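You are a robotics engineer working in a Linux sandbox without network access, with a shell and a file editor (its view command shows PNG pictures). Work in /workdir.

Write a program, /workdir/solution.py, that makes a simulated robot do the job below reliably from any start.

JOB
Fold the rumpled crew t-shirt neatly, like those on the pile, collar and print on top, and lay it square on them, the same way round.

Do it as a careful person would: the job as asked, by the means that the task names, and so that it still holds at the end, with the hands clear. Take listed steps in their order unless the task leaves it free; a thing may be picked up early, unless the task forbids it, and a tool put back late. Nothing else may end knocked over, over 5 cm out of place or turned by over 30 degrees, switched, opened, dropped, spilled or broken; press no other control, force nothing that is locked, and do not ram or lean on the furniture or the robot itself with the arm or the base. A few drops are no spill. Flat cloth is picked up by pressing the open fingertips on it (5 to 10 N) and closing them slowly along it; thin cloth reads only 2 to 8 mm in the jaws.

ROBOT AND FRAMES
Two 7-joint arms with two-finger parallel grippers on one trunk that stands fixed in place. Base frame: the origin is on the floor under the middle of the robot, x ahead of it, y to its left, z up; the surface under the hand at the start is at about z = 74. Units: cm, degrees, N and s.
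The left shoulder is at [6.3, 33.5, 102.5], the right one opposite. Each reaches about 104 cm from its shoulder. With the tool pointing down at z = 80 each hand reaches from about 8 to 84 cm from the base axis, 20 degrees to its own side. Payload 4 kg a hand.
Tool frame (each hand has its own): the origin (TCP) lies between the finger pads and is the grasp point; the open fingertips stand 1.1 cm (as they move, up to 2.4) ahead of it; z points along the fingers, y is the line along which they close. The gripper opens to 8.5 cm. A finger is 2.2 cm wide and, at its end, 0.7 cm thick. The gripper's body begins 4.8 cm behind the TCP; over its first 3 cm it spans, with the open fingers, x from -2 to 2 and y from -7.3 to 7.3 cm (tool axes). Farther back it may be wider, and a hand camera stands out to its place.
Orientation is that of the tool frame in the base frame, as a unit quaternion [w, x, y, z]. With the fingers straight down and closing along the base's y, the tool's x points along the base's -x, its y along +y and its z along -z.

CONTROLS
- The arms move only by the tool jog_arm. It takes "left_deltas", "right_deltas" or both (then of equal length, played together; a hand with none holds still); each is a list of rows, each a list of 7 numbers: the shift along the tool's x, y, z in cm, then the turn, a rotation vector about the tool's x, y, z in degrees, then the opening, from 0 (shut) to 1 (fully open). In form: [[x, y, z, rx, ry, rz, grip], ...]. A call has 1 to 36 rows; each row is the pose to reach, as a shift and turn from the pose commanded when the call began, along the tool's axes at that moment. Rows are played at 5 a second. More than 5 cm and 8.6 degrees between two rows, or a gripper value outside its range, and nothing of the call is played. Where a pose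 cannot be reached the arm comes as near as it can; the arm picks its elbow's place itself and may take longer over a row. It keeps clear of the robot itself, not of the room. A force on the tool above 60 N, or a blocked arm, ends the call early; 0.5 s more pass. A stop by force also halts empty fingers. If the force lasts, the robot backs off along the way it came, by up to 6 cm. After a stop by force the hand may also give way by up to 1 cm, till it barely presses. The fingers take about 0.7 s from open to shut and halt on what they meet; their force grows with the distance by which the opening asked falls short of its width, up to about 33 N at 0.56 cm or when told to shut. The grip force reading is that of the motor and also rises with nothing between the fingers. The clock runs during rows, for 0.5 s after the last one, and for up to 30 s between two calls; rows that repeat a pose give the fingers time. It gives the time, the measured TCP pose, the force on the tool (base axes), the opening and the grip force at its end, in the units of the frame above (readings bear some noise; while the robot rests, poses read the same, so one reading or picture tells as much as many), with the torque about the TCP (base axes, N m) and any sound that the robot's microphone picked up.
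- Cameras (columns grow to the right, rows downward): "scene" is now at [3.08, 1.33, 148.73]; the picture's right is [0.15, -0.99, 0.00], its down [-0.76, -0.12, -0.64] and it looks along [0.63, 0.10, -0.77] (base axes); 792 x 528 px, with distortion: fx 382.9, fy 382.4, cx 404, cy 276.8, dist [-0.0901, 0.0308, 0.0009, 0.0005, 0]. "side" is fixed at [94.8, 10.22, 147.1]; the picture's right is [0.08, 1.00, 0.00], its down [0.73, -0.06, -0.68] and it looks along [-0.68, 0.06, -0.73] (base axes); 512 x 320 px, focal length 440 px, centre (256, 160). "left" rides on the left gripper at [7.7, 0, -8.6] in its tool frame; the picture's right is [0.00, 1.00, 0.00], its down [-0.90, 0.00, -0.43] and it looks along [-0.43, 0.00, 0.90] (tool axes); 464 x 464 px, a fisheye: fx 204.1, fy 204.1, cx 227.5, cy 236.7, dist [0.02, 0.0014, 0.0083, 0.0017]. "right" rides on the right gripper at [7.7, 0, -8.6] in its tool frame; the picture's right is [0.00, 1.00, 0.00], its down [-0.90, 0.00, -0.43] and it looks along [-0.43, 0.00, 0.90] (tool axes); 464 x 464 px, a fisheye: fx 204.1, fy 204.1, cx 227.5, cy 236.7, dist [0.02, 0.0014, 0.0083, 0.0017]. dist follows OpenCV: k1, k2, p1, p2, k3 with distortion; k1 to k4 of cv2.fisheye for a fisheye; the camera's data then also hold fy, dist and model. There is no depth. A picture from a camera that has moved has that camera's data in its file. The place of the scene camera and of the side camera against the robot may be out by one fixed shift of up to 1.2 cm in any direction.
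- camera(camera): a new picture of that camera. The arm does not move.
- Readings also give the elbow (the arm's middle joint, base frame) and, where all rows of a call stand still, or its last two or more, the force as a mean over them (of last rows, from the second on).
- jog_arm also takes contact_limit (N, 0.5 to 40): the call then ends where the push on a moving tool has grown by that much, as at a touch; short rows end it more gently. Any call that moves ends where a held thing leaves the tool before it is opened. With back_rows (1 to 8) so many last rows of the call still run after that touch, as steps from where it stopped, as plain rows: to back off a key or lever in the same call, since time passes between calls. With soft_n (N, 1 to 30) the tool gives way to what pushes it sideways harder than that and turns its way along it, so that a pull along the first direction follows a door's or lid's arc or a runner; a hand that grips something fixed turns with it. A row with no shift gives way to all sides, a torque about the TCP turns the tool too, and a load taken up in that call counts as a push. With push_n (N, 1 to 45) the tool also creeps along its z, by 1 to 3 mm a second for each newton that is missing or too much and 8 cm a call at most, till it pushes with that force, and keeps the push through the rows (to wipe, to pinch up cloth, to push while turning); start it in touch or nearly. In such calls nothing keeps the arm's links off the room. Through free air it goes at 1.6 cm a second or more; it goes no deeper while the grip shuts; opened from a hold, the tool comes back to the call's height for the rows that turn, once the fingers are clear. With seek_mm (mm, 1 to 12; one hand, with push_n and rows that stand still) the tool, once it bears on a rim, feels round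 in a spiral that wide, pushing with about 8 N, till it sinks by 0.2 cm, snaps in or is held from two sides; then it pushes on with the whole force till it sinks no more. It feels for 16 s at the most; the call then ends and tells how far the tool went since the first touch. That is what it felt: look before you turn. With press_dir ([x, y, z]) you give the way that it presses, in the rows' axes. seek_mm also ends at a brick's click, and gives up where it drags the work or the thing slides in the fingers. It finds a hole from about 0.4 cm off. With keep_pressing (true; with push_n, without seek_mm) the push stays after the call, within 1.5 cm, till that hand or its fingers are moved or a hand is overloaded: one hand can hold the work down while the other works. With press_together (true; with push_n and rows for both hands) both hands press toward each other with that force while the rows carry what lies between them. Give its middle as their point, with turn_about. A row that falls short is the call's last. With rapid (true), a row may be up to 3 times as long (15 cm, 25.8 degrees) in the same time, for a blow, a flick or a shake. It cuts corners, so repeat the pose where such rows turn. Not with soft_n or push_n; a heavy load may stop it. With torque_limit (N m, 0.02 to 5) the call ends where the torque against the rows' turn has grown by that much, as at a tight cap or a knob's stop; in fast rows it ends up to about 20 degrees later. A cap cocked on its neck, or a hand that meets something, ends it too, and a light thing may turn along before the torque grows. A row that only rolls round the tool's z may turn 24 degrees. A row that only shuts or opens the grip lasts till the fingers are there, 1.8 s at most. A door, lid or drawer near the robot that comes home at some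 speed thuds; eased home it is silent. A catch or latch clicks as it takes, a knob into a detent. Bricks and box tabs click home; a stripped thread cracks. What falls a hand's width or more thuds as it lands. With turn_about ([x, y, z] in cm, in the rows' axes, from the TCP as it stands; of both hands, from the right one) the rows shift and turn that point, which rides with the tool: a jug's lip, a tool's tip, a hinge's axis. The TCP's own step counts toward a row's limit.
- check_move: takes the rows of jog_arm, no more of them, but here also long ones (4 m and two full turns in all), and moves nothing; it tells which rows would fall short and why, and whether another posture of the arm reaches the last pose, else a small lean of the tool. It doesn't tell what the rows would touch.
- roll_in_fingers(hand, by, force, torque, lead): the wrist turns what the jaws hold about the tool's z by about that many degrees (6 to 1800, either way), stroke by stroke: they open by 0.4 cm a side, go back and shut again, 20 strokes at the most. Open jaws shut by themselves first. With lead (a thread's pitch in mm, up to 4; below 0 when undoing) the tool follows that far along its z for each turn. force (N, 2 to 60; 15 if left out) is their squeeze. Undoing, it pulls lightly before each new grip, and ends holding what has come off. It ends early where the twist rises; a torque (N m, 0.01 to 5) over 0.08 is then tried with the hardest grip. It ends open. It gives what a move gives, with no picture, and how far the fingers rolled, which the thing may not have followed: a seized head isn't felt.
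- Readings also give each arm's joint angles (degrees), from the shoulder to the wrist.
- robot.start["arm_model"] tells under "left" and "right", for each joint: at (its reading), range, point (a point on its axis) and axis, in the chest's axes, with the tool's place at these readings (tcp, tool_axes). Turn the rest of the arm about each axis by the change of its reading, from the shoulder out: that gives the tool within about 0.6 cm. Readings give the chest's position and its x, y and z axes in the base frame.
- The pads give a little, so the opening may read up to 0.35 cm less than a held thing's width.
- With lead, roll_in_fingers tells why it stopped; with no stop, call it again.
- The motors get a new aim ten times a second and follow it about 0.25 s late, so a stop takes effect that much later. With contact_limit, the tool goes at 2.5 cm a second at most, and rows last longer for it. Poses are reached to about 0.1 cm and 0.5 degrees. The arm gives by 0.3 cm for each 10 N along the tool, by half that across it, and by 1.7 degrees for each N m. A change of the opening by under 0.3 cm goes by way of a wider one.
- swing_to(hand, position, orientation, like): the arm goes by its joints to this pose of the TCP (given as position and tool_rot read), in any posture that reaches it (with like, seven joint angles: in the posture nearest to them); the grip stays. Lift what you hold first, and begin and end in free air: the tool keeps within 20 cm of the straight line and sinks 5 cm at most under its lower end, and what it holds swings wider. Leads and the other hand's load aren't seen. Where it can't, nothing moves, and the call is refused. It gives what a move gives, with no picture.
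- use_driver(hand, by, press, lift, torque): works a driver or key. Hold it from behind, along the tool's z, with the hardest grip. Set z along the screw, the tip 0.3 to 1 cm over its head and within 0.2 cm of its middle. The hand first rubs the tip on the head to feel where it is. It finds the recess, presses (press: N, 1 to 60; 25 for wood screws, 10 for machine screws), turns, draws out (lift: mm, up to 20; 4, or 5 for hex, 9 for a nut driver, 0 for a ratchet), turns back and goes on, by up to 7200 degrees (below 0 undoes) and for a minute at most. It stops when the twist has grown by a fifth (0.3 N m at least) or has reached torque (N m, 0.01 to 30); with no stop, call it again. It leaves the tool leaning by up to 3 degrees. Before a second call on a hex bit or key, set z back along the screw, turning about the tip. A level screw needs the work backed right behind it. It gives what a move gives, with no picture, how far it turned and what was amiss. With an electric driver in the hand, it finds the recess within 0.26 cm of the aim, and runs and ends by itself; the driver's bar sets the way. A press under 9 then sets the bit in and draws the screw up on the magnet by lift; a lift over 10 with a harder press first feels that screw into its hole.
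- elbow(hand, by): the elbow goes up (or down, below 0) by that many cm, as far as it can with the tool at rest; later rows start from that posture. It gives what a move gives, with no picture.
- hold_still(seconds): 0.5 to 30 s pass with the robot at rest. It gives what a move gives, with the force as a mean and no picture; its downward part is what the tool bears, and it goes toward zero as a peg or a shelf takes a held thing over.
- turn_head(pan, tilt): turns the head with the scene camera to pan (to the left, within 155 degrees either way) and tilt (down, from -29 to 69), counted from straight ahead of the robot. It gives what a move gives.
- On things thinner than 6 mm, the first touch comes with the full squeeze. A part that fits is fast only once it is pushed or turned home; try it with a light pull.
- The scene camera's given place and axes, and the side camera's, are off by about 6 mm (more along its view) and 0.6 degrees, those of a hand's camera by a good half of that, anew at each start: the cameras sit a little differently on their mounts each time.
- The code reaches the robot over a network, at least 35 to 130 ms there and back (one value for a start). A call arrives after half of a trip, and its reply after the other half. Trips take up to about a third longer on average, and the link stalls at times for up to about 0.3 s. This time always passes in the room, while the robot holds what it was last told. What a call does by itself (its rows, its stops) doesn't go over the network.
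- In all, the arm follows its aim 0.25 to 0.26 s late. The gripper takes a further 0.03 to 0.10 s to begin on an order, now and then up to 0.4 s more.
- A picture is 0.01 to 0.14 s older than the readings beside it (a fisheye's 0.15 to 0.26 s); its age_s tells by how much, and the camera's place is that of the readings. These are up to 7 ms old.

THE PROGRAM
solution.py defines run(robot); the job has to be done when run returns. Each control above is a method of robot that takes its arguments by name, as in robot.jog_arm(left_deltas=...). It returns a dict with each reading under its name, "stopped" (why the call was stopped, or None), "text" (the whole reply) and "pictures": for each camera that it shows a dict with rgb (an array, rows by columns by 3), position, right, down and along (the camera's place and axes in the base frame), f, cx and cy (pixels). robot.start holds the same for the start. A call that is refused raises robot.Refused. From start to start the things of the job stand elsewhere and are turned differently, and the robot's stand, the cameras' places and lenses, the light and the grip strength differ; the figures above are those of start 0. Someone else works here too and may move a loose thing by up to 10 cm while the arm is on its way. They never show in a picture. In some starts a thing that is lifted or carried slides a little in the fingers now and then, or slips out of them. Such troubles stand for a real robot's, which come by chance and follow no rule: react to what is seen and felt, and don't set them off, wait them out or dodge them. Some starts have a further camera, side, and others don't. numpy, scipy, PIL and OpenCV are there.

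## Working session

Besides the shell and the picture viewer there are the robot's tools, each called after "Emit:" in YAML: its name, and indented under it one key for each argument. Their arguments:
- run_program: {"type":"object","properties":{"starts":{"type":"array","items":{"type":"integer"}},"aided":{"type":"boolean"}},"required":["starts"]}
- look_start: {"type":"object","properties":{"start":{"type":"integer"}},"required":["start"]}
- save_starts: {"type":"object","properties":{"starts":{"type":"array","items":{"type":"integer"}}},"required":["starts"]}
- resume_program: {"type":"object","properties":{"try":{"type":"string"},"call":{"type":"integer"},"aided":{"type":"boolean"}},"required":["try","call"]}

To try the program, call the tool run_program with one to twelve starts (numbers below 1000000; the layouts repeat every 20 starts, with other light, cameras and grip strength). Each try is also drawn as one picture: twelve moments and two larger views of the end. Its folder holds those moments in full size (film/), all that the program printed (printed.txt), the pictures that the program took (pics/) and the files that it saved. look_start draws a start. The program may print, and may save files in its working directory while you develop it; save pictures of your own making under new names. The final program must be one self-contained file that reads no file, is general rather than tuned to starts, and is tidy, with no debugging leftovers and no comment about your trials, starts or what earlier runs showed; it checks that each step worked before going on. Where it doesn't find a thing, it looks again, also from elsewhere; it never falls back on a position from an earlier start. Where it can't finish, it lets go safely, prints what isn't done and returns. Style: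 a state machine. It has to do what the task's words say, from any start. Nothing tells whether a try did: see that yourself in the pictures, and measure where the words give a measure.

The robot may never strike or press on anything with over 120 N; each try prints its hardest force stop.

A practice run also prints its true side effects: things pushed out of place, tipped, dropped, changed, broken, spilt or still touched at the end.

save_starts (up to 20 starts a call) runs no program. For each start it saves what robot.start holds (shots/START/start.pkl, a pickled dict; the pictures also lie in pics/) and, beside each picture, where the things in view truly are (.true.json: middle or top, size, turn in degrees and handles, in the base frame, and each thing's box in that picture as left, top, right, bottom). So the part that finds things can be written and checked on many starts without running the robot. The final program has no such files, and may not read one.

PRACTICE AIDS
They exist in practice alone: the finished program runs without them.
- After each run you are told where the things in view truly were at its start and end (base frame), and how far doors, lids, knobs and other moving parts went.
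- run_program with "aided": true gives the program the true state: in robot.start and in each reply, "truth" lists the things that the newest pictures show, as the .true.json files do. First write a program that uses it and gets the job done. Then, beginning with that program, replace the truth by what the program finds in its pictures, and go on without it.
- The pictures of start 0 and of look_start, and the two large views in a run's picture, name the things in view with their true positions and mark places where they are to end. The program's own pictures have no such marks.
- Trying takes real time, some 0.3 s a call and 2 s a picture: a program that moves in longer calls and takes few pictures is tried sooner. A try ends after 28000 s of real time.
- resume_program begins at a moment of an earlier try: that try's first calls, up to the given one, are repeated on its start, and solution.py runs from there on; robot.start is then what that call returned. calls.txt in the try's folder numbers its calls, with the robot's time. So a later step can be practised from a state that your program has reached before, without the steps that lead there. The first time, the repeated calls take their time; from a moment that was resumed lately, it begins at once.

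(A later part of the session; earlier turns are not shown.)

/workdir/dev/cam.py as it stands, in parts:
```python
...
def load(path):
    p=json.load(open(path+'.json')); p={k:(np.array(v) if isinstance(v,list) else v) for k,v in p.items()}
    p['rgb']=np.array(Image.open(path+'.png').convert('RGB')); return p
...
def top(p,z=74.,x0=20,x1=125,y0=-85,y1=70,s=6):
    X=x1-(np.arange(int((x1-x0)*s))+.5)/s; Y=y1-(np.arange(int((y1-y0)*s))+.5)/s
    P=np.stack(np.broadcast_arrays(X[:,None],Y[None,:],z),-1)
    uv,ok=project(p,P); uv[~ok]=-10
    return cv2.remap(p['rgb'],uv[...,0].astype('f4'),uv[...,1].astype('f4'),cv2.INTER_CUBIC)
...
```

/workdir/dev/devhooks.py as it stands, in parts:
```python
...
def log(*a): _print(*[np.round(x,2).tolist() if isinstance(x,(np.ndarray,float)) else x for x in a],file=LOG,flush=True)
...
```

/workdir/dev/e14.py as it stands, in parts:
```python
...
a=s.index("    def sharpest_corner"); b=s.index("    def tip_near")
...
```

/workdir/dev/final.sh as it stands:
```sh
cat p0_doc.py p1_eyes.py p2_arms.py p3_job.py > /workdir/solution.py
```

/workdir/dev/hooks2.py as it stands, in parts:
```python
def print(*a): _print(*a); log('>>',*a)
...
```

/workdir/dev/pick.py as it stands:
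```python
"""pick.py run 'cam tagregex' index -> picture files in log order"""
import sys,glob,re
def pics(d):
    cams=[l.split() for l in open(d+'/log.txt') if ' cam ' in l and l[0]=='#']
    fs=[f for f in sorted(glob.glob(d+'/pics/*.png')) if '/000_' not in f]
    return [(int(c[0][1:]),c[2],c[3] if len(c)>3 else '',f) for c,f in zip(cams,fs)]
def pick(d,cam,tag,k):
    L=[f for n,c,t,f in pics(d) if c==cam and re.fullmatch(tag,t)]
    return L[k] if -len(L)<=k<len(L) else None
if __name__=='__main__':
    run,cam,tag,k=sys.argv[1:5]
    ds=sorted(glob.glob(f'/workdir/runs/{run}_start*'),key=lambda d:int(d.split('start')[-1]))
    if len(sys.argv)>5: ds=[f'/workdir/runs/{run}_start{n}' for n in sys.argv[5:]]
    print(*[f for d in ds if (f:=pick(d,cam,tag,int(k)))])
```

Emit:
run_program:
  starts: [0,1,3,5,8,10,13,14,16,20,22,23]
  aided: true

```text
start 0: the program ran to its end; ended at 434 s after 227 calls; force stops 0; side effects: none; picture: runs/016_start0/film.png
truly, at the start (base frame, cm): blue crew t-shirt middle [57.7, 14.7, 78.4], its own corners (two of the hem, then the upper outer ends) [[48.3, 13.9, 74.4], [58.7, 16.6, 74.2], [49.6, 2.2, 75.2], [50.8, 20.7, 74.1]], the middle of its top edge [68.6, 11.6, 74.5], 12% lying open; folded crew t-shirt middle [54.3, -33.7, 77.7], turned -79.0 degrees; folded crew t-shirt middle [54.5, -32.5, 75.7], turned -82.0 degrees; shirt board middle [54.1, -33.5, 74.4], turned -81.0 degrees
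truly, at the end (base frame, cm): blue crew t-shirt middle [51.9, -33.7, 79.9], its own corners (two of the hem, then the upper outer ends) [[60.5, -29.3, 79.8], [63.5, -37.0, 79.3], [59.0, -27.5, 79.5], [59.4, -37.4, 79.6]], the middle of its top edge [69.6, -29.6, 78.9], 30% lying open; folded crew t-shirt middle [54.3, -33.7, 77.7], turned -79.0 degrees; folded crew t-shirt middle [54.5, -32.5, 75.7], turned -82.0 degrees
get ready
survey
take corner
spread
survey
take corner
spread
survey
take corner
spread
survey
fold in half
survey
take corner
spread
survey
take corner
spread
survey
fold in half
  trouble: the right hand is empty
recover
survey
fold in half
survey
fold sides onto pile
pat flat
inspect
done: the shirt is folded and lies square on the pile

start 1: the program ran to its end; ended at 265 s after 142 calls; force stops 0; side effects: none; picture: runs/016_start1/film.png
truly, at the start (base frame, cm): blue crew t-shirt middle [59.3, 10.2, 78.4], its own corners (two of the hem, then the upper outer ends) [[68.7, 11.0, 74.4], [58.3, 8.4, 74.2], [67.4, 22.8, 75.2], [66.2, 4.3, 74.1]], the middle of its top edge [48.4, 13.4, 74.5], 12% lying open; folded crew t-shirt middle [56.0, -34.1, 77.7], turned -94.0 degrees; folded crew t-shirt middle [56.5, -34.2, 75.7], turned -96.0 degrees; shirt board middle [55.9, -33.8, 74.4], turned -95.0 degrees
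truly, at the end (base frame, cm): blue crew t-shirt middle [55.5, -33.7, 79.9], its own corners (two of the hem, then the upper outer ends) [[73.4, -23.4, 79.6], [67.0, -36.9, 78.9], [60.7, -31.9, 78.8], [61.4, -35.3, 80.4]], the middle of its top edge [72.7, -36.7, 78.9], 30% lying open; folded crew t-shirt middle [56.0, -34.1, 77.7], turned -94.0 degrees; folded crew t-shirt middle [56.5, -34.2, 75.7], turned -96.0 degrees
get ready
survey
take corner
spread
survey
take corner
spread
survey
take corner
spread
survey
fold in half
survey
fold sides onto pile
pat flat
inspect
done: the shirt is folded and lies square on the pile

start 3: the program ran to its end; ended at 575 s after 291 calls; force stops 0; side effects: none; picture: runs/016_start3/film.png
truly, at the start (base frame, cm): blue crew t-shirt middle [57.7, 14.8, 78.4], its own corners (two of the hem, then the upper outer ends) [[48.3, 13.9, 74.4], [58.7, 16.6, 74.2], [49.6, 2.2, 75.2], [50.8, 20.7, 74.1]], the middle of its top edge [68.6, 11.6, 74.5], 12% lying open; folded crew t-shirt middle [56.4, -33.1, 77.7], turned -96.0 degrees; folded crew t-shirt middle [56.9, -33.3, 75.7], turned -99.0 degrees; shirt board middle [56.3, -32.9, 74.4], turned -98.0 degrees
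truly, at the end (base frame, cm): blue crew t-shirt middle [58.8, 15.4, 75.0], its own corners (two of the hem, then the upper outer ends) [[60.6, -8.8, 74.2], [36.3, 31.3, 74.3], [32.6, 27.9, 74.6], [71.6, -7.8, 74.1]], the middle of its top edge [56.2, 9.2, 74.6], 46% lying open; folded crew t-shirt middle [56.4, -33.1, 77.7], turned -96.0 degrees; folded crew t-shirt middle [56.9, -33.3, 75.7], turned -99.0 degrees
get ready
survey
take corner
spread
survey
fold in half
  trouble: injected drop
recover
survey
take corner
spread
survey
take corner
spread
survey
take corner
spread
survey
fold in half
  trouble: the right hand is empty
recover
survey
take corner
spread
survey
take corner
spread
survey
take corner
spread
survey
take corner
spread
survey
take corner
spread
survey
fold in half
survey
give up
NOT DONE: the shirt is not folded and lying square on the pile

start 5: the program ran to its end; ended at 457 s after 246 calls; force stops 0; side effects: none; picture: runs/016_start5/film.png
truly, at the start (base frame, cm): blue crew t-shirt middle [57.7, 14.7, 78.4], its own corners (two of the hem, then the upper outer ends) [[48.3, 13.9, 74.4], [58.7, 16.6, 74.2], [49.6, 2.2, 75.2], [50.8, 20.7, 74.1]], the middle of its top edge [68.6, 11.6, 74.5], 12% lying open
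truly, at the end (base frame, cm): blue crew t-shirt middle [79.9, 2.6, 74.8], its own corners (two of the hem, then the upper outer ends) [[67.0, 22.2, 74.5], [93.0, 42.6, 74.2], [55.3, 9.2, 74.2], [79.9, -23.9, 74.9]], the middle of its top edge [72.4, -22.7, 74.6], 55% lying open; folded crew t-shirt middle [51.4, -38.0, 77.7], turned -89.0 degrees; folded crew t-shirt middle [52.0, -37.5, 75.7], turned -91.0 degrees
get ready
survey
take corner
spread
survey
fold in half
  trouble: injected drop
recover
survey
take corner
spread
survey
take corner
spread
survey
take corner
spread
survey
take corner
spread
survey
take corner
spread
survey
take corner
spread
survey
take corner
spread
survey
take corner
spread
survey
give up
NOT DONE: the shirt is not folded and lying square on the pile

start 8: the program ran to its end; ended at 538 s after 260 calls; force stops 0; side effects: none; picture: runs/016_start8/film.png
truly, at the start (base frame, cm): blue crew t-shirt middle [57.7, 14.8, 78.4], its own corners (two of the hem, then the upper outer ends) [[48.3, 13.9, 74.4], [58.7, 16.6, 74.2], [49.6, 2.2, 75.2], [50.8, 20.7, 74.1]], the middle of its top edge [68.6, 11.6, 74.5], 12% lying open
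truly, at the end (base frame, cm): blue crew t-shirt middle [84.5, 5.5, 75.1], its own corners (two of the hem, then the upper outer ends) [[83.6, -23.1, 74.7], [58.0, 5.3, 75.6], [87.6, 45.0, 74.9], [82.5, -21.8, 74.9]], the middle of its top edge [76.0, 13.7, 74.6], 43% lying open; folded crew t-shirt middle [54.9, -37.9, 77.7], turned -85.0 degrees; folded crew t-shirt middle [55.2, -37.0, 75.7], turned -87.0 degrees
get ready
survey
take corner
spread
  trouble: injected slip
recover
survey
take corner
spread
survey
take corner
spread
survey
take corner
spread
survey
take corner
spread
survey
take corner
spread
survey
take corner
spread
survey
take corner
spread
survey
fold in half
survey
take corner
spread
  trouble: stopped in row 3 (right hand): the held thing left the tool; the commanded pose is now the measured one
recover
spread
survey
give up
NOT DONE: the shirt is not folded and lying square on the pile

start 10: the program ran to its end; ended at 360 s after 190 calls; force stops 0; side effects: none; picture: runs/016_start10/film.png
truly, at the start (base frame, cm): blue crew t-shirt middle [59.3, 10.2, 78.4], its own corners (two of the hem, then the upper outer ends) [[68.7, 11.0, 74.4], [58.3, 8.4, 74.2], [67.4, 22.8, 75.2], [66.2, 4.3, 74.1]], the middle of its top edge [48.4, 13.4, 74.5], 12% lying open; folded crew t-shirt middle [53.2, -38.9, 77.7], turned -95.0 degrees; folded crew t-shirt middle [53.7, -39.1, 75.7], turned -98.0 degrees
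truly, at the end (base frame, cm): blue crew t-shirt middle [52.6, -39.0, 79.8], its own corners (two of the hem, then the upper outer ends) [[66.4, -38.3, 78.9], [63.6, -49.4, 78.9], [54.3, -37.4, 78.8], [60.3, -41.3, 79.2]], the middle of its top edge [69.3, -41.2, 78.9], 30% lying open; folded crew t-shirt middle [53.2, -38.9, 77.7], turned -95.0 degrees; folded crew t-shirt middle [53.7, -39.1, 75.7], turned -98.0 degrees
get ready
survey
take corner
spread
  trouble: injected slip
recover
survey
take corner
spread
survey
take corner
spread
survey
take corner
spread
survey
take corner
spread
survey
fold in half
survey
fold sides onto pile
pat flat
inspect
done: the shirt is folded and lies square on the pile

start 13: the program ran to its end; ended at 443 s after 233 calls; force stops 0; side effects: none; picture: runs/016_start13/film.png
truly, at the start (base frame, cm): blue crew t-shirt middle [57.7, 14.7, 78.4], its own corners (two of the hem, then the upper outer ends) [[48.3, 13.9, 74.4], [58.7, 16.6, 74.2], [49.6, 2.2, 75.2], [50.8, 20.7, 74.1]], the middle of its top edge [68.6, 11.6, 74.5], 12% lying open; folded crew t-shirt middle [53.9, -36.2, 77.7], turned -92.0 degrees; folded crew t-shirt middle [54.4, -36.2, 75.7], turned -95.0 degrees; shirt board middle [53.7, -36.0, 74.4], turned -93.0 degrees
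truly, at the end (base frame, cm): blue crew t-shirt middle [52.8, -36.1, 79.8], its own corners (two of the hem, then the upper outer ends) [[67.8, -32.7, 78.9], [66.8, -43.7, 78.9], [56.0, -34.3, 78.8], [59.0, -37.2, 79.6]], the middle of its top edge [69.2, -37.6, 79.1], 29% lying open; folded crew t-shirt middle [53.9, -36.2, 77.7], turned -92.0 degrees; folded crew t-shirt middle [54.4, -36.2, 75.7], turned -95.0 degrees
get ready
survey
take corner
spread
survey
fold in half
survey
fold sides onto pile
  trouble: injected drop
recover
survey
take corner
spread
survey
take corner
spread
survey
take corner
spread
survey
take corner
spread
survey
fold in half
survey
fold sides onto pile
pat flat
inspect
done: the shirt is folded and lies square on the pile

start 14: the program ran to its end; ended at 571 s after 304 calls; force stops 0; side effects: none; picture: runs/016_start14/film.png
truly, at the start (base frame, cm): blue crew t-shirt middle [57.7, 14.7, 78.4], its own corners (two of the hem, then the upper outer ends) [[48.3, 13.9, 74.4], [58.7, 16.6, 74.2], [49.6, 2.2, 75.2], [50.8, 20.7, 74.1]], the middle of its top edge [68.6, 11.6, 74.5], 12% lying open; folded crew t-shirt middle [55.8, -30.5, 77.7], turned -99.0 degrees; folded crew t-shirt middle [56.2, -30.3, 75.7], turned -102.0 degrees; shirt board middle [55.7, -30.3, 74.4], turned -101.0 degrees
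truly, at the end (base frame, cm): blue crew t-shirt middle [55.0, -30.8, 79.9], its own corners (two of the hem, then the upper outer ends) [[66.8, -29.1, 79.5], [68.3, -39.9, 78.9], [60.1, -29.3, 80.0], [56.4, -34.0, 80.2]], the middle of its top edge [70.7, -32.7, 79.6], 29% lying open; folded crew t-shirt middle [55.8, -30.5, 77.7], turned -99.0 degrees
get ready
survey
take corner
spread
survey
fold in half
survey
fold sides onto pile
  trouble: injected drop
recover
survey
take corner
spread
  trouble: the shirt does not hang by a corner
recover
spread
  trouble: the shirt does not hang by a corner
recover
survey
take corner
spread
survey
take corner
spread
survey
take corner
spread
survey
take corner
spread
survey
take corner
spread
survey
take corner
spread
survey
fold in half
survey
fold sides onto pile
pat flat
inspect
done: the shirt is folded and lies square on the pile

start 16: the program ran to its end; ended at 599 s after 307 calls; force stops 0; side effects: none; picture: runs/016_start16/film.png
truly, at the start (base frame, cm): blue crew t-shirt middle [57.7, 14.8, 78.4], its own corners (two of the hem, then the upper outer ends) [[48.3, 13.9, 74.4], [58.7, 16.6, 74.2], [49.6, 2.2, 75.2], [50.8, 20.7, 74.1]], the middle of its top edge [68.6, 11.6, 74.5], 12% lying open
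truly, at the end (base frame, cm): blue crew t-shirt middle [51.0, -39.6, 80.0], its own corners (two of the hem, then the upper outer ends) [[64.9, -32.2, 79.3], [62.0, -42.2, 78.9], [57.2, -40.5, 78.9], [53.7, -40.3, 80.8]], the middle of its top edge [66.9, -37.4, 79.2], 30% lying open; folded crew t-shirt middle [52.4, -39.5, 77.7], turned -85.0 degrees; folded crew t-shirt middle [52.8, -38.6, 75.7], turned -88.0 degrees
get ready
survey
take corner
spread
survey
fold in half
survey
fold sides onto pile
  trouble: injected drop
recover
survey
take corner
spread
survey
take corner
spread
survey
take corner
spread
survey
fold in half
survey
take corner
spread
survey
take corner
spread
survey
take corner
spread
survey
fold in half
survey
fold sides onto pile
pat flat
inspect
done: the shirt is folded and lies square on the pile

start 20: the program ran to its end; ended at 605 s after 313 calls; force stops 0; side effects: none; picture: runs/016_start20/film.png
truly, at the start (base frame, cm): blue crew t-shirt middle [57.7, 14.7, 78.4], its own corners (two of the hem, then the upper outer ends) [[48.3, 13.9, 74.4], [58.7, 16.6, 74.2], [49.6, 2.2, 75.2], [50.8, 20.7, 74.1]], the middle of its top edge [68.6, 11.6, 74.5], 12% lying open; folded crew t-shirt middle [54.3, -33.7, 77.7], turned -79.0 degrees; folded crew t-shirt middle [54.5, -32.5, 75.7], turned -82.0 degrees; shirt board middle [54.1, -33.5, 74.4], turned -81.0 degrees
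truly, at the end (base frame, cm): blue crew t-shirt middle [53.3, -34.5, 79.9], its own corners (two of the hem, then the upper outer ends) [[66.7, -24.0, 78.9], [64.3, -35.0, 78.9], [58.7, -32.0, 78.8], [57.9, -35.4, 79.8]], the middle of its top edge [70.4, -31.3, 78.9], 30% lying open; folded crew t-shirt middle [54.3, -33.7, 77.7], turned -79.0 degrees; folded crew t-shirt middle [54.5, -32.5, 75.7], turned -82.0 degrees
get ready
survey
take corner
spread
survey
fold in half
survey
fold sides onto pile
pat flat
inspect
  flaw: forced
take off pile
survey
take corner
spread
survey
take corner
spread
survey
take corner
spread
survey
fold in half
survey
take corner
spread
survey
take corner
spread
survey
fold in half
survey
fold sides onto pile
pat flat
inspect
done: the shirt is folded and lies square on the pile

start 22: the program ran to its end; ended at 431 s after 219 calls; force stops 0; side effects: none; picture: runs/016_start22/film.png
truly, at the start (base frame, cm): blue crew t-shirt middle [59.3, 10.2, 78.4], its own corners (two of the hem, then the upper outer ends) [[68.7, 11.0, 74.4], [58.3, 8.4, 74.2], [67.4, 22.8, 75.2], [66.2, 4.3, 74.1]], the middle of its top edge [48.4, 13.4, 74.5], 12% lying open
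truly, at the end (base frame, cm): blue crew t-shirt middle [52.3, -36.9, 79.8], its own corners (two of the hem, then the upper outer ends) [[67.7, -29.9, 78.9], [62.4, -41.5, 79.4], [57.6, -34.3, 78.8], [60.0, -39.3, 79.7]], the middle of its top edge [70.4, -38.3, 78.9], 31% lying open; folded crew t-shirt middle [53.5, -36.6, 77.7], turned -90.0 degrees; folded crew t-shirt middle [54.1, -36.4, 75.7], turned -93.0 degrees
get ready
survey
take corner
spread
survey
fold in half
  trouble: injected drop
recover
survey
take corner
spread
survey
take corner
spread
  trouble: the right hand is empty
recover
spread
survey
take corner
spread
survey
take corner
spread
survey
fold in half
survey
fold sides onto pile
pat flat
inspect
done: the shirt is folded and lies square on the pile

start 23: the program ran to its end; ended at 360 s after 184 calls; force stops 0; side effects: none; picture: runs/016_start23/film.png
truly, at the start (base frame, cm): blue crew t-shirt middle [57.7, 14.7, 78.4], its own corners (two of the hem, then the upper outer ends) [[48.3, 13.9, 74.4], [58.7, 16.6, 74.2], [49.6, 2.2, 75.2], [50.8, 20.7, 74.1]], the middle of its top edge [68.6, 11.6, 74.5], 12% lying open; folded crew t-shirt middle [56.4, -33.1, 77.7], turned -96.0 degrees; folded crew t-shirt middle [56.9, -33.3, 75.7], turned -99.0 degrees
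truly, at the end (base frame, cm): blue crew t-shirt middle [56.2, -33.0, 80.0], its own corners (two of the hem, then the upper outer ends) [[74.0, -26.6, 79.7], [66.9, -40.1, 78.9], [60.3, -30.4, 78.8], [62.6, -36.4, 80.5]], the middle of its top edge [72.9, -35.9, 78.9], 29% lying open; folded crew t-shirt middle [56.4, -33.1, 77.7], turned -96.0 degrees; folded crew t-shirt middle [56.9, -33.3, 75.7], turned -99.0 degrees
get ready
survey
take corner
spread
survey
fold in half
  trouble: injected drop
recover
survey
take corner
spread
survey
take corner
spread
survey
take corner
spread
survey
fold in half
survey
fold sides onto pile
pat flat
inspect
done: the shirt is folded and lies square on the pile
```

```bash
cd /workdir/dev; cp final_v13.py /tmp/final_v13.py; sh final.sh; timeout 500 python3 surv.py 016 3 5 8 0 2>&1 | tail
```

```text
(no output)
```

View /tmp/a.png

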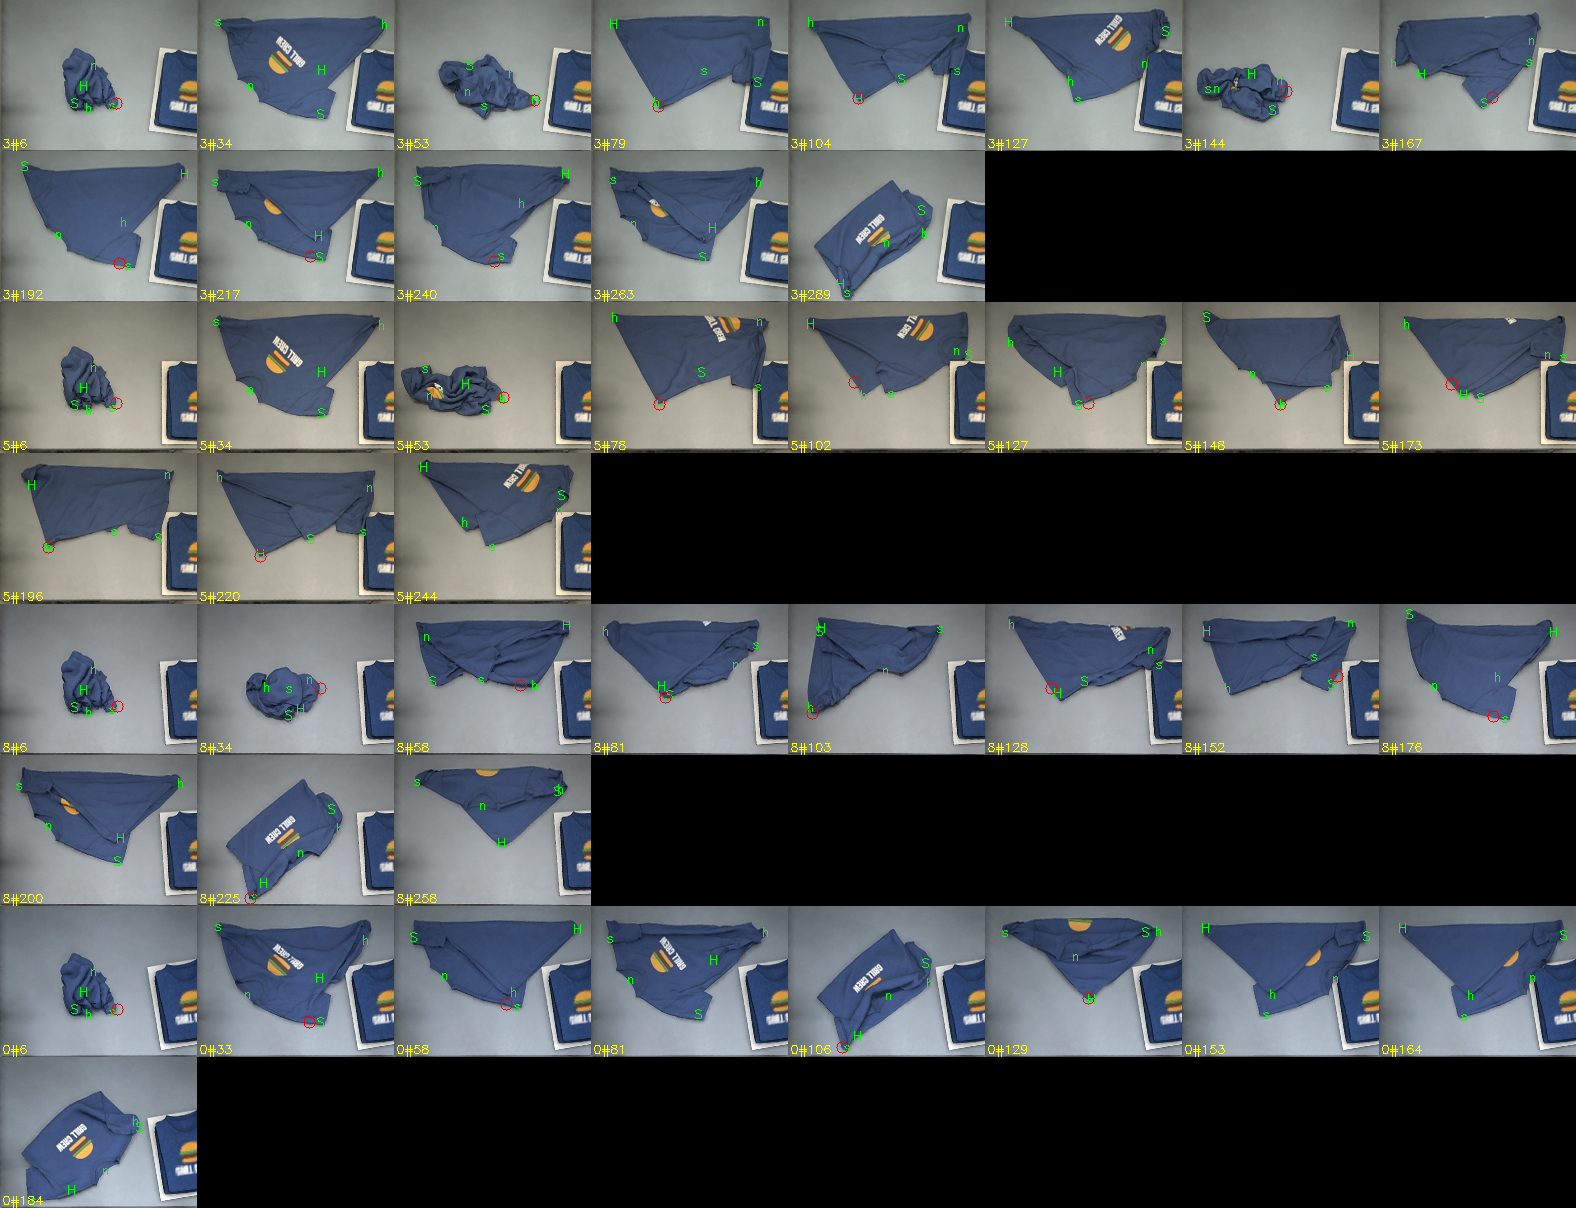

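```bash
cd /workdir/dev; for d in /workdir/runs/016_start*; do python3 - "$d" <<'EOF'
import sys,re
L=open(sys.argv[1]+'/log.txt').read().split('\n'); out=[]; on=False
for l in L:
    if l.startswith('>>'):
        on='fold in half' in l
        if on: out.append('\n   |')
    if on and l.startswith('pull'): out.append(l.split()[1])
    if on and l.startswith('drift'): out.append('d'+l[6:])
    if on and 'push<pinch' in l: out.append(l.split()[0]+' gaps '+' '.join(re.findall(r'gap (\S+)',l)))
    if l.startswith('creases') and out and out[-1][0]!='c': out.append('c'+l[8:])
print(sys.argv[1].split('/')[-1],*out)
EOF
done
cat > v5.py <<'EOF'
import re,sys
from pick import *
from cam import *
ims=[]
for n,k in ((0,81),(3,263),(8,200),(3,127),(0,153),(0,164)):
    d=f'/workdir/runs/016_start{n}'; P={a:f for a,c,t,f in pics(d)}; L=open(d+'/log.txt').read().split('\n')
    i=[j for j,l in enumerate(L) if l.startswith(f'#{k} ')][0]
    l=[m for m in L[i:] if 'press<pinch' in m][0]; pos=[eval(x) for x in re.findall(r'[lr] (\[.*?\])',l)]
    h=0 if k not in (127,153,164) else 1; p=pos[h]; f=P[k+2+h]
    x0,x1,y0,y1,s=p[0]-18,p[0]+18,p[1]-18,p[1]+18,12
    im=top(load(f[:-4]),74.5,x0,x1,y0,y1,s); im=np.clip(im*(190/np.percentile(im,85)),0,255).astype('u1')
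    cv2.circle(im,(18*s,18*s),8,(255,0,0),2); cv2.putText(im,f'{n}#{k}',(4,16),0,.6,(255,255,0),2); ims.append(im[:430,:430])
Image.fromarray(np.vstack([np.hstack(ims[:3]),np.hstack(ims[3:])])).save('/tmp/a.png')
EOF
python3 v5.py
```

```text
016_start0 
   | d[-0.54, -1.04] d[0.71, -0.86] #88 gaps 0.33 0.32 0.22 0.05 0.19 0.27 0.34 0.12 0.24 0.18 0.22 0.32 
   | d[0.55, -0.23] d[-0.53, 0.02] #160 gaps 0.24 0.0 
   | d[0.52, -0.29] d[-0.59, -0.0] #171 gaps 0.23 0.36 0.38 0.66 0.88 0.92 1.38 c[0.03, 0.14]
016_start1 
   | d[-0.34, -1.11] d[1.27, -1.21] #85 gaps 0.28 0.22 0.28 0.13 0.27 0.32 0.44 0.9 1.2 c[0.02, 0.03]
016_start10 
   | d[-0.05, 1.11] d[0.34, 0.69] #133 gaps 0.19 0.25 0.4 0.34 0.62 0.61 0.96 1.3 c[0.03, 0.02]
016_start13 
   | d[0.01, -2.18] d[-0.61, -2.21] #40 gaps 0.23 0.24 0.48 0.42 0.8 1.18 c[0.04, 0.04] 
   | d[-0.61, -2.54] d[-0.48, -2.39] #172 gaps 0.23 0.25 0.34 0.4 0.5 0.52 0.77 1.0 1.02 c[0.05, 0.02]
016_start14 
   | d[0.33, -0.14] d[1.57, -0.65] #42 gaps 0.23 0.32 0.28 0.54 0.66 1.2 c[0.05, 0.05] 
   | d[0.49, 0.01] d[1.64, -0.47] #246 gaps 0.23 0.25 0.59 0.4 0.36 0.73 1.2 c[0.07, 0.07]
016_start16 
   | d[-0.76, 0.29] d[0.47, 0.89] #42 gaps 0.31 0.41 0.43 0.7 0.99 1.68 c[0.05, 0.03] 
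   | d[-1.06, 0.34] d[0.45, 0.84] #153 gaps 0.31 0.25 0.18 0.1 0.18 0.16 0.2 0.2 0.27 0.3 0.35 0.42 
   | d[-0.44, 0.27] d[0.41, 1.0] #253 gaps 0.31 0.25 0.34 0.16 0.78 1.09 c[0.04, 0.17]
016_start20 
   | d[-1.23, -0.81] d[0.63, -0.47] #42 gaps 0.29 0.24 0.34 0.52 0.79 1.09 c[0.04, 0.02] 
   | d[-0.61, -0.34] d[0.56, -0.52] #187 gaps 0.46 0.24 0.28 0.14 0.43 0.44 0.26 0.32 0.37 0.48 0.24 0.2 
   | d[0.84, -1.02] d[0.1, 0.11] #258 gaps 0.21 0.24 0.41 0.54 0.74 1.29 c[0.08, 0.06]
016_start22 
   | d[1.73, -0.66] d[1.68, -0.56] #38 gaps 0.31 0.22 0.36 0.48 0.75 1.1 
   | d[0.85, -1.07] d[1.46, -0.84] #165 gaps 0.48 0.33 0.48 0.51 0.72 1.18 c[0.02, 0.03]
016_start23 
   | d[-0.75, 1.08] d[0.19, 1.04] #41 gaps 0.25 0.66 
   | d[-0.74, 0.96] d[0.19, 1.14] #128 gaps 0.78 0.24 0.48 0.5 0.84 0.96 1.82 c[0.03, 0.02]
016_start3 
   | d[1.26, 0.3] d[0.75, 0.38] #41 gaps 0.24 0.24 
   | d[1.16, 0.66] d[-1.06, 0.57] #134 gaps 0.23 0.09 
   | d[0.96, 0.16] d[0.65, 0.42] #271 gaps 0.44 0.28 0.16 0.26 0.25 0.18 0.38 0.18 0.43 0.45 0.46 0.41
016_start5 
   | d[-0.55, -0.4] d[-0.7, -0.67] #41 gaps 0.26 0.19
016_start8 
   | d[0.01, -0.17] d[0.98, -0.85] #207 gaps 0.22 0.32 0.26 0.26 0.27 0.18 0.24 0.28 0.24 0.35 0.34 0.45
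```

View /tmp/a.png

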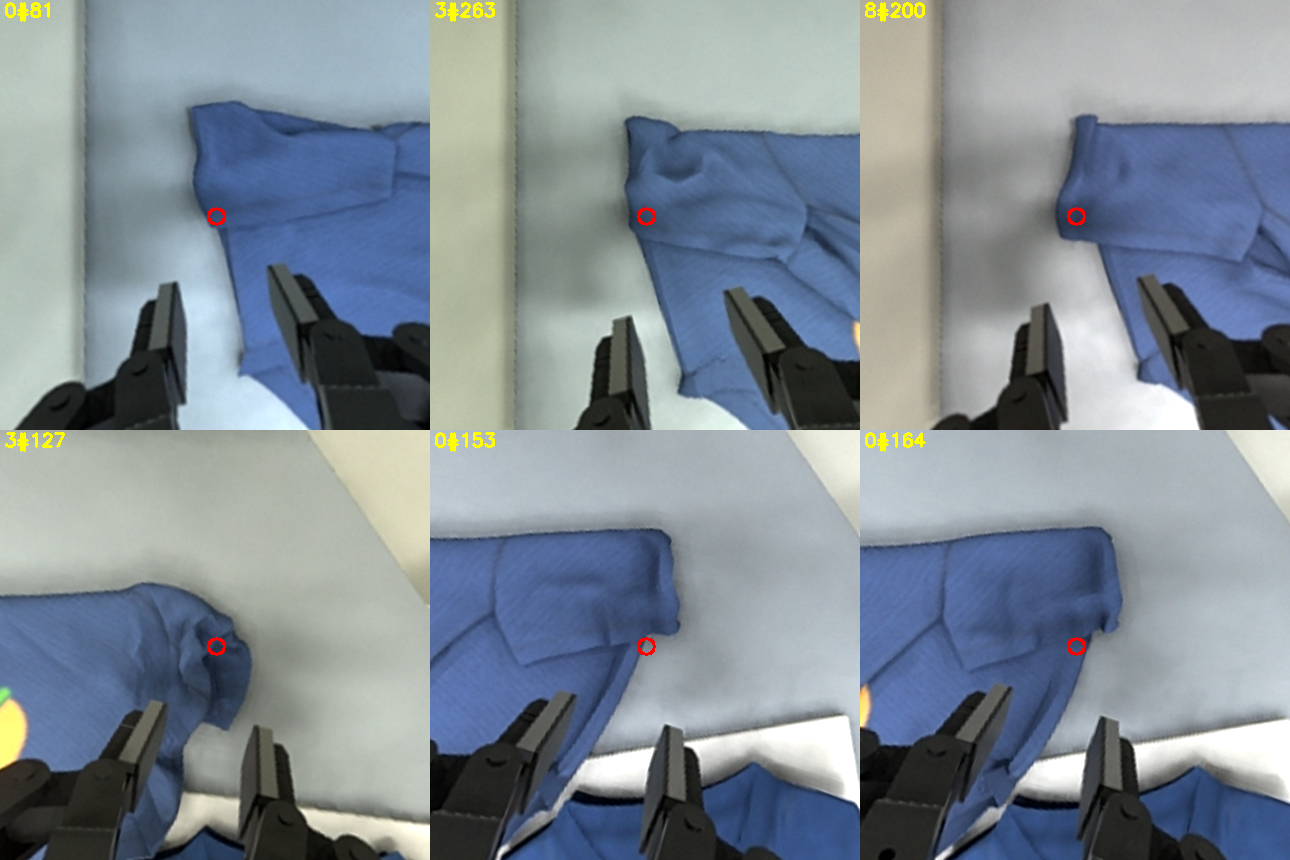

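```bash
cd /workdir/dev; timeout 550 python3 meas.py 016 2>&1 | tail -14
```

```text
                    overwrite_input=overwrite_input,
                    method=method)
    r = func(a, **kwargs)
    result = _quantile(arr,
                       quantiles=q,
    ...<2 lines>...
                       out=out,
                       weights=wgt)
    slices_having_nans = np.isnan(arr[-1, ...])
                                  ~~~^^^^^^^^^
IndexError: index -1 is out of bounds for axis 0 with size 0
```

View /tmp/a.png

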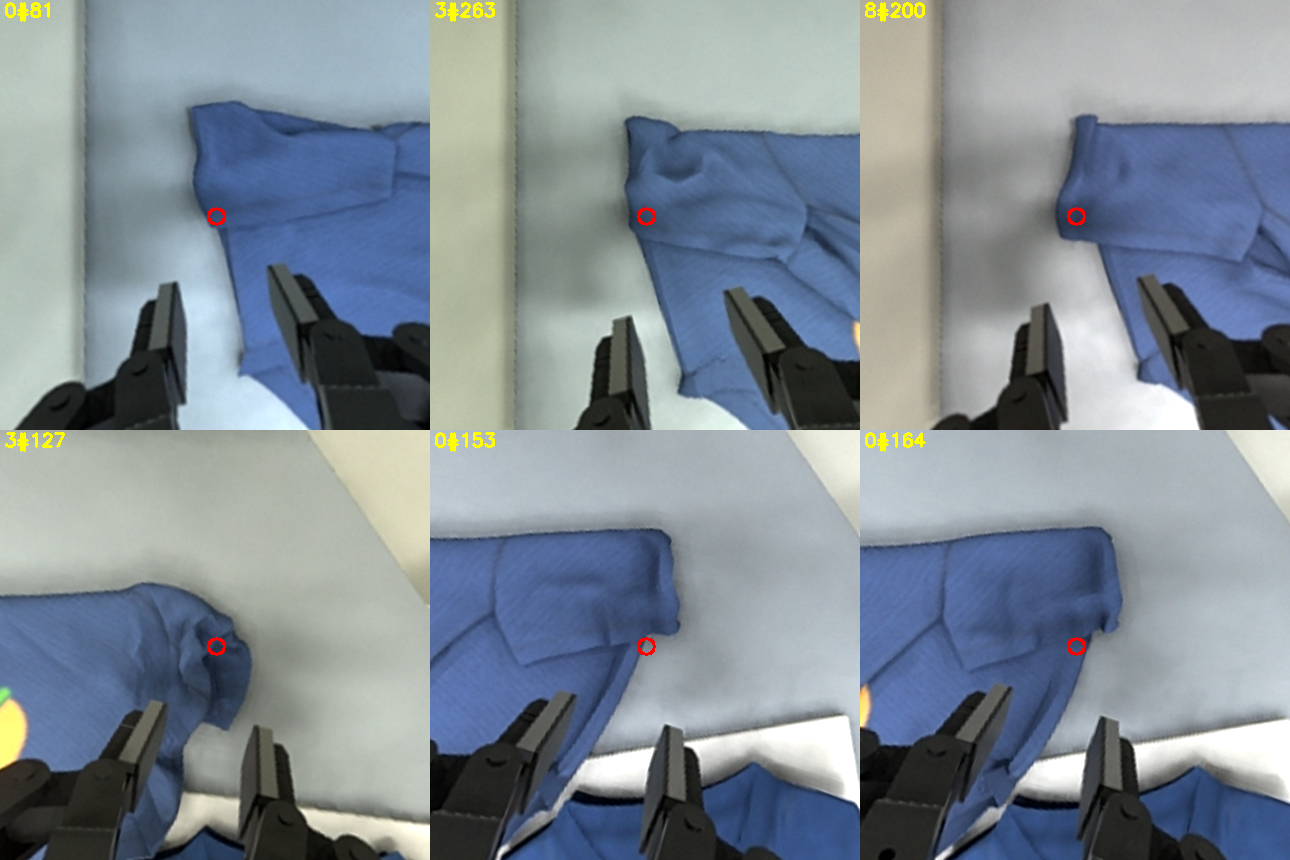

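```bash
cd /workdir/dev; timeout 550 python3 meas.py 016 0 1 10 13 14 16 20 22 23 2>&1 | tail -14; for d in ../runs/016_start*; do echo $d $(grep ' own ' $d/log.txt | tail -1 | sed 's/.*open/open/') $(grep '^fold ' $d/log.txt | tail -1); done
```

```text
0 u [-14.2  13.6] v [-16.1  18.2] box [-16.  -17.3] [13.9 18.5] print [-0.1 -1. ] 48 area 951
1 u [-15.   13.9] v [-16.6  16.5] box [-15.5 -17.7] [14.4 17.4] print [-0.3  0.7] 51 area 956
10 u [-14.2  15.2] v [-16.8  16.4] box [-15.  -18.1] [16.5 16.8] print [-0.4 -1. ] 51 area 981
13 u [-14.4  14.7] v [-15.5  16.7] box [-15.6 -16.3] [15.4 17. ] print [0.1 0.2] 46 area 941
14 u [-13.7  14.8] v [-15.6  16.3] box [-14.3 -16.8] [15.7 16.7] print [ 0.2 -0.4] 53 area 916
16 u [-14.8  15. ] v [-15.7  16.6] box [-15.3 -16.8] [15.5 17.3] print [-1.1 -0.9] 48 area 962
20 u [-13.8  15.2] v [-15.9  16.7] box [-14.4 -17. ] [16.3 17.5] print [ 0.1 -0.5] 49 area 950
22 u [-14.2  15. ] v [-16.9  16.2] box [-14.5 -17.9] [16.  16.5] print [-0.2 -0.9] 49 area 962
23 u [-14.   14.3] v [-16.7  16.5] box [-15.1 -18. ] [14.9 16.9] print [0.4 0.1] 50 area 933
../runs/016_start0 open 0.3 top 83.5 fold [42.06, 4.47] 40.76 37.98 area 1788.62 print 51.94
../runs/016_start1 open 0.3 top 81.9 fold [45.26, 4.98] 40.95 34.68 area 1678.75 print 53.94
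../runs/016_start10 open 0.3 top 82.6 fold [43.03, 1.12] 42.65 36.49 area 1814.25 print 52.38
../runs/016_start13 open 0.29 top 82.4 fold [43.63, 5.7] 42.15 35.86 area 1757.19 print 49.56
../runs/016_start14 open 0.29 top 83.3 fold [40.83, 5.45] 35.82 35.73 area 1663.5 print 54.31
../runs/016_start16 open 0.3 top 83.0 fold [41.55, 3.47] 38.39 37.11 area 1794.62 print 52.12
../runs/016_start20 open 0.3 top 82.6 fold [42.77, 4.57] 39.66 36.63 area 1762.25 print 51.81
../runs/016_start22 open 0.31 top 82.7 fold [42.52, 4.45] 37.61 37.14 area 1738.81 print 53.56
../runs/016_start23 open 0.29 top 83.0 fold [43.01, 2.36] 42.02 35.01 area 1756.19 print 50.0
../runs/016_start3 open 0.46 top 78.8
../runs/016_start5 open 0.55 top 77.6 fold [70.95, -9.96] -1.75 21.23 area 1984.62 print 36.44
../runs/016_start8 open 0.43 top 77.7
```

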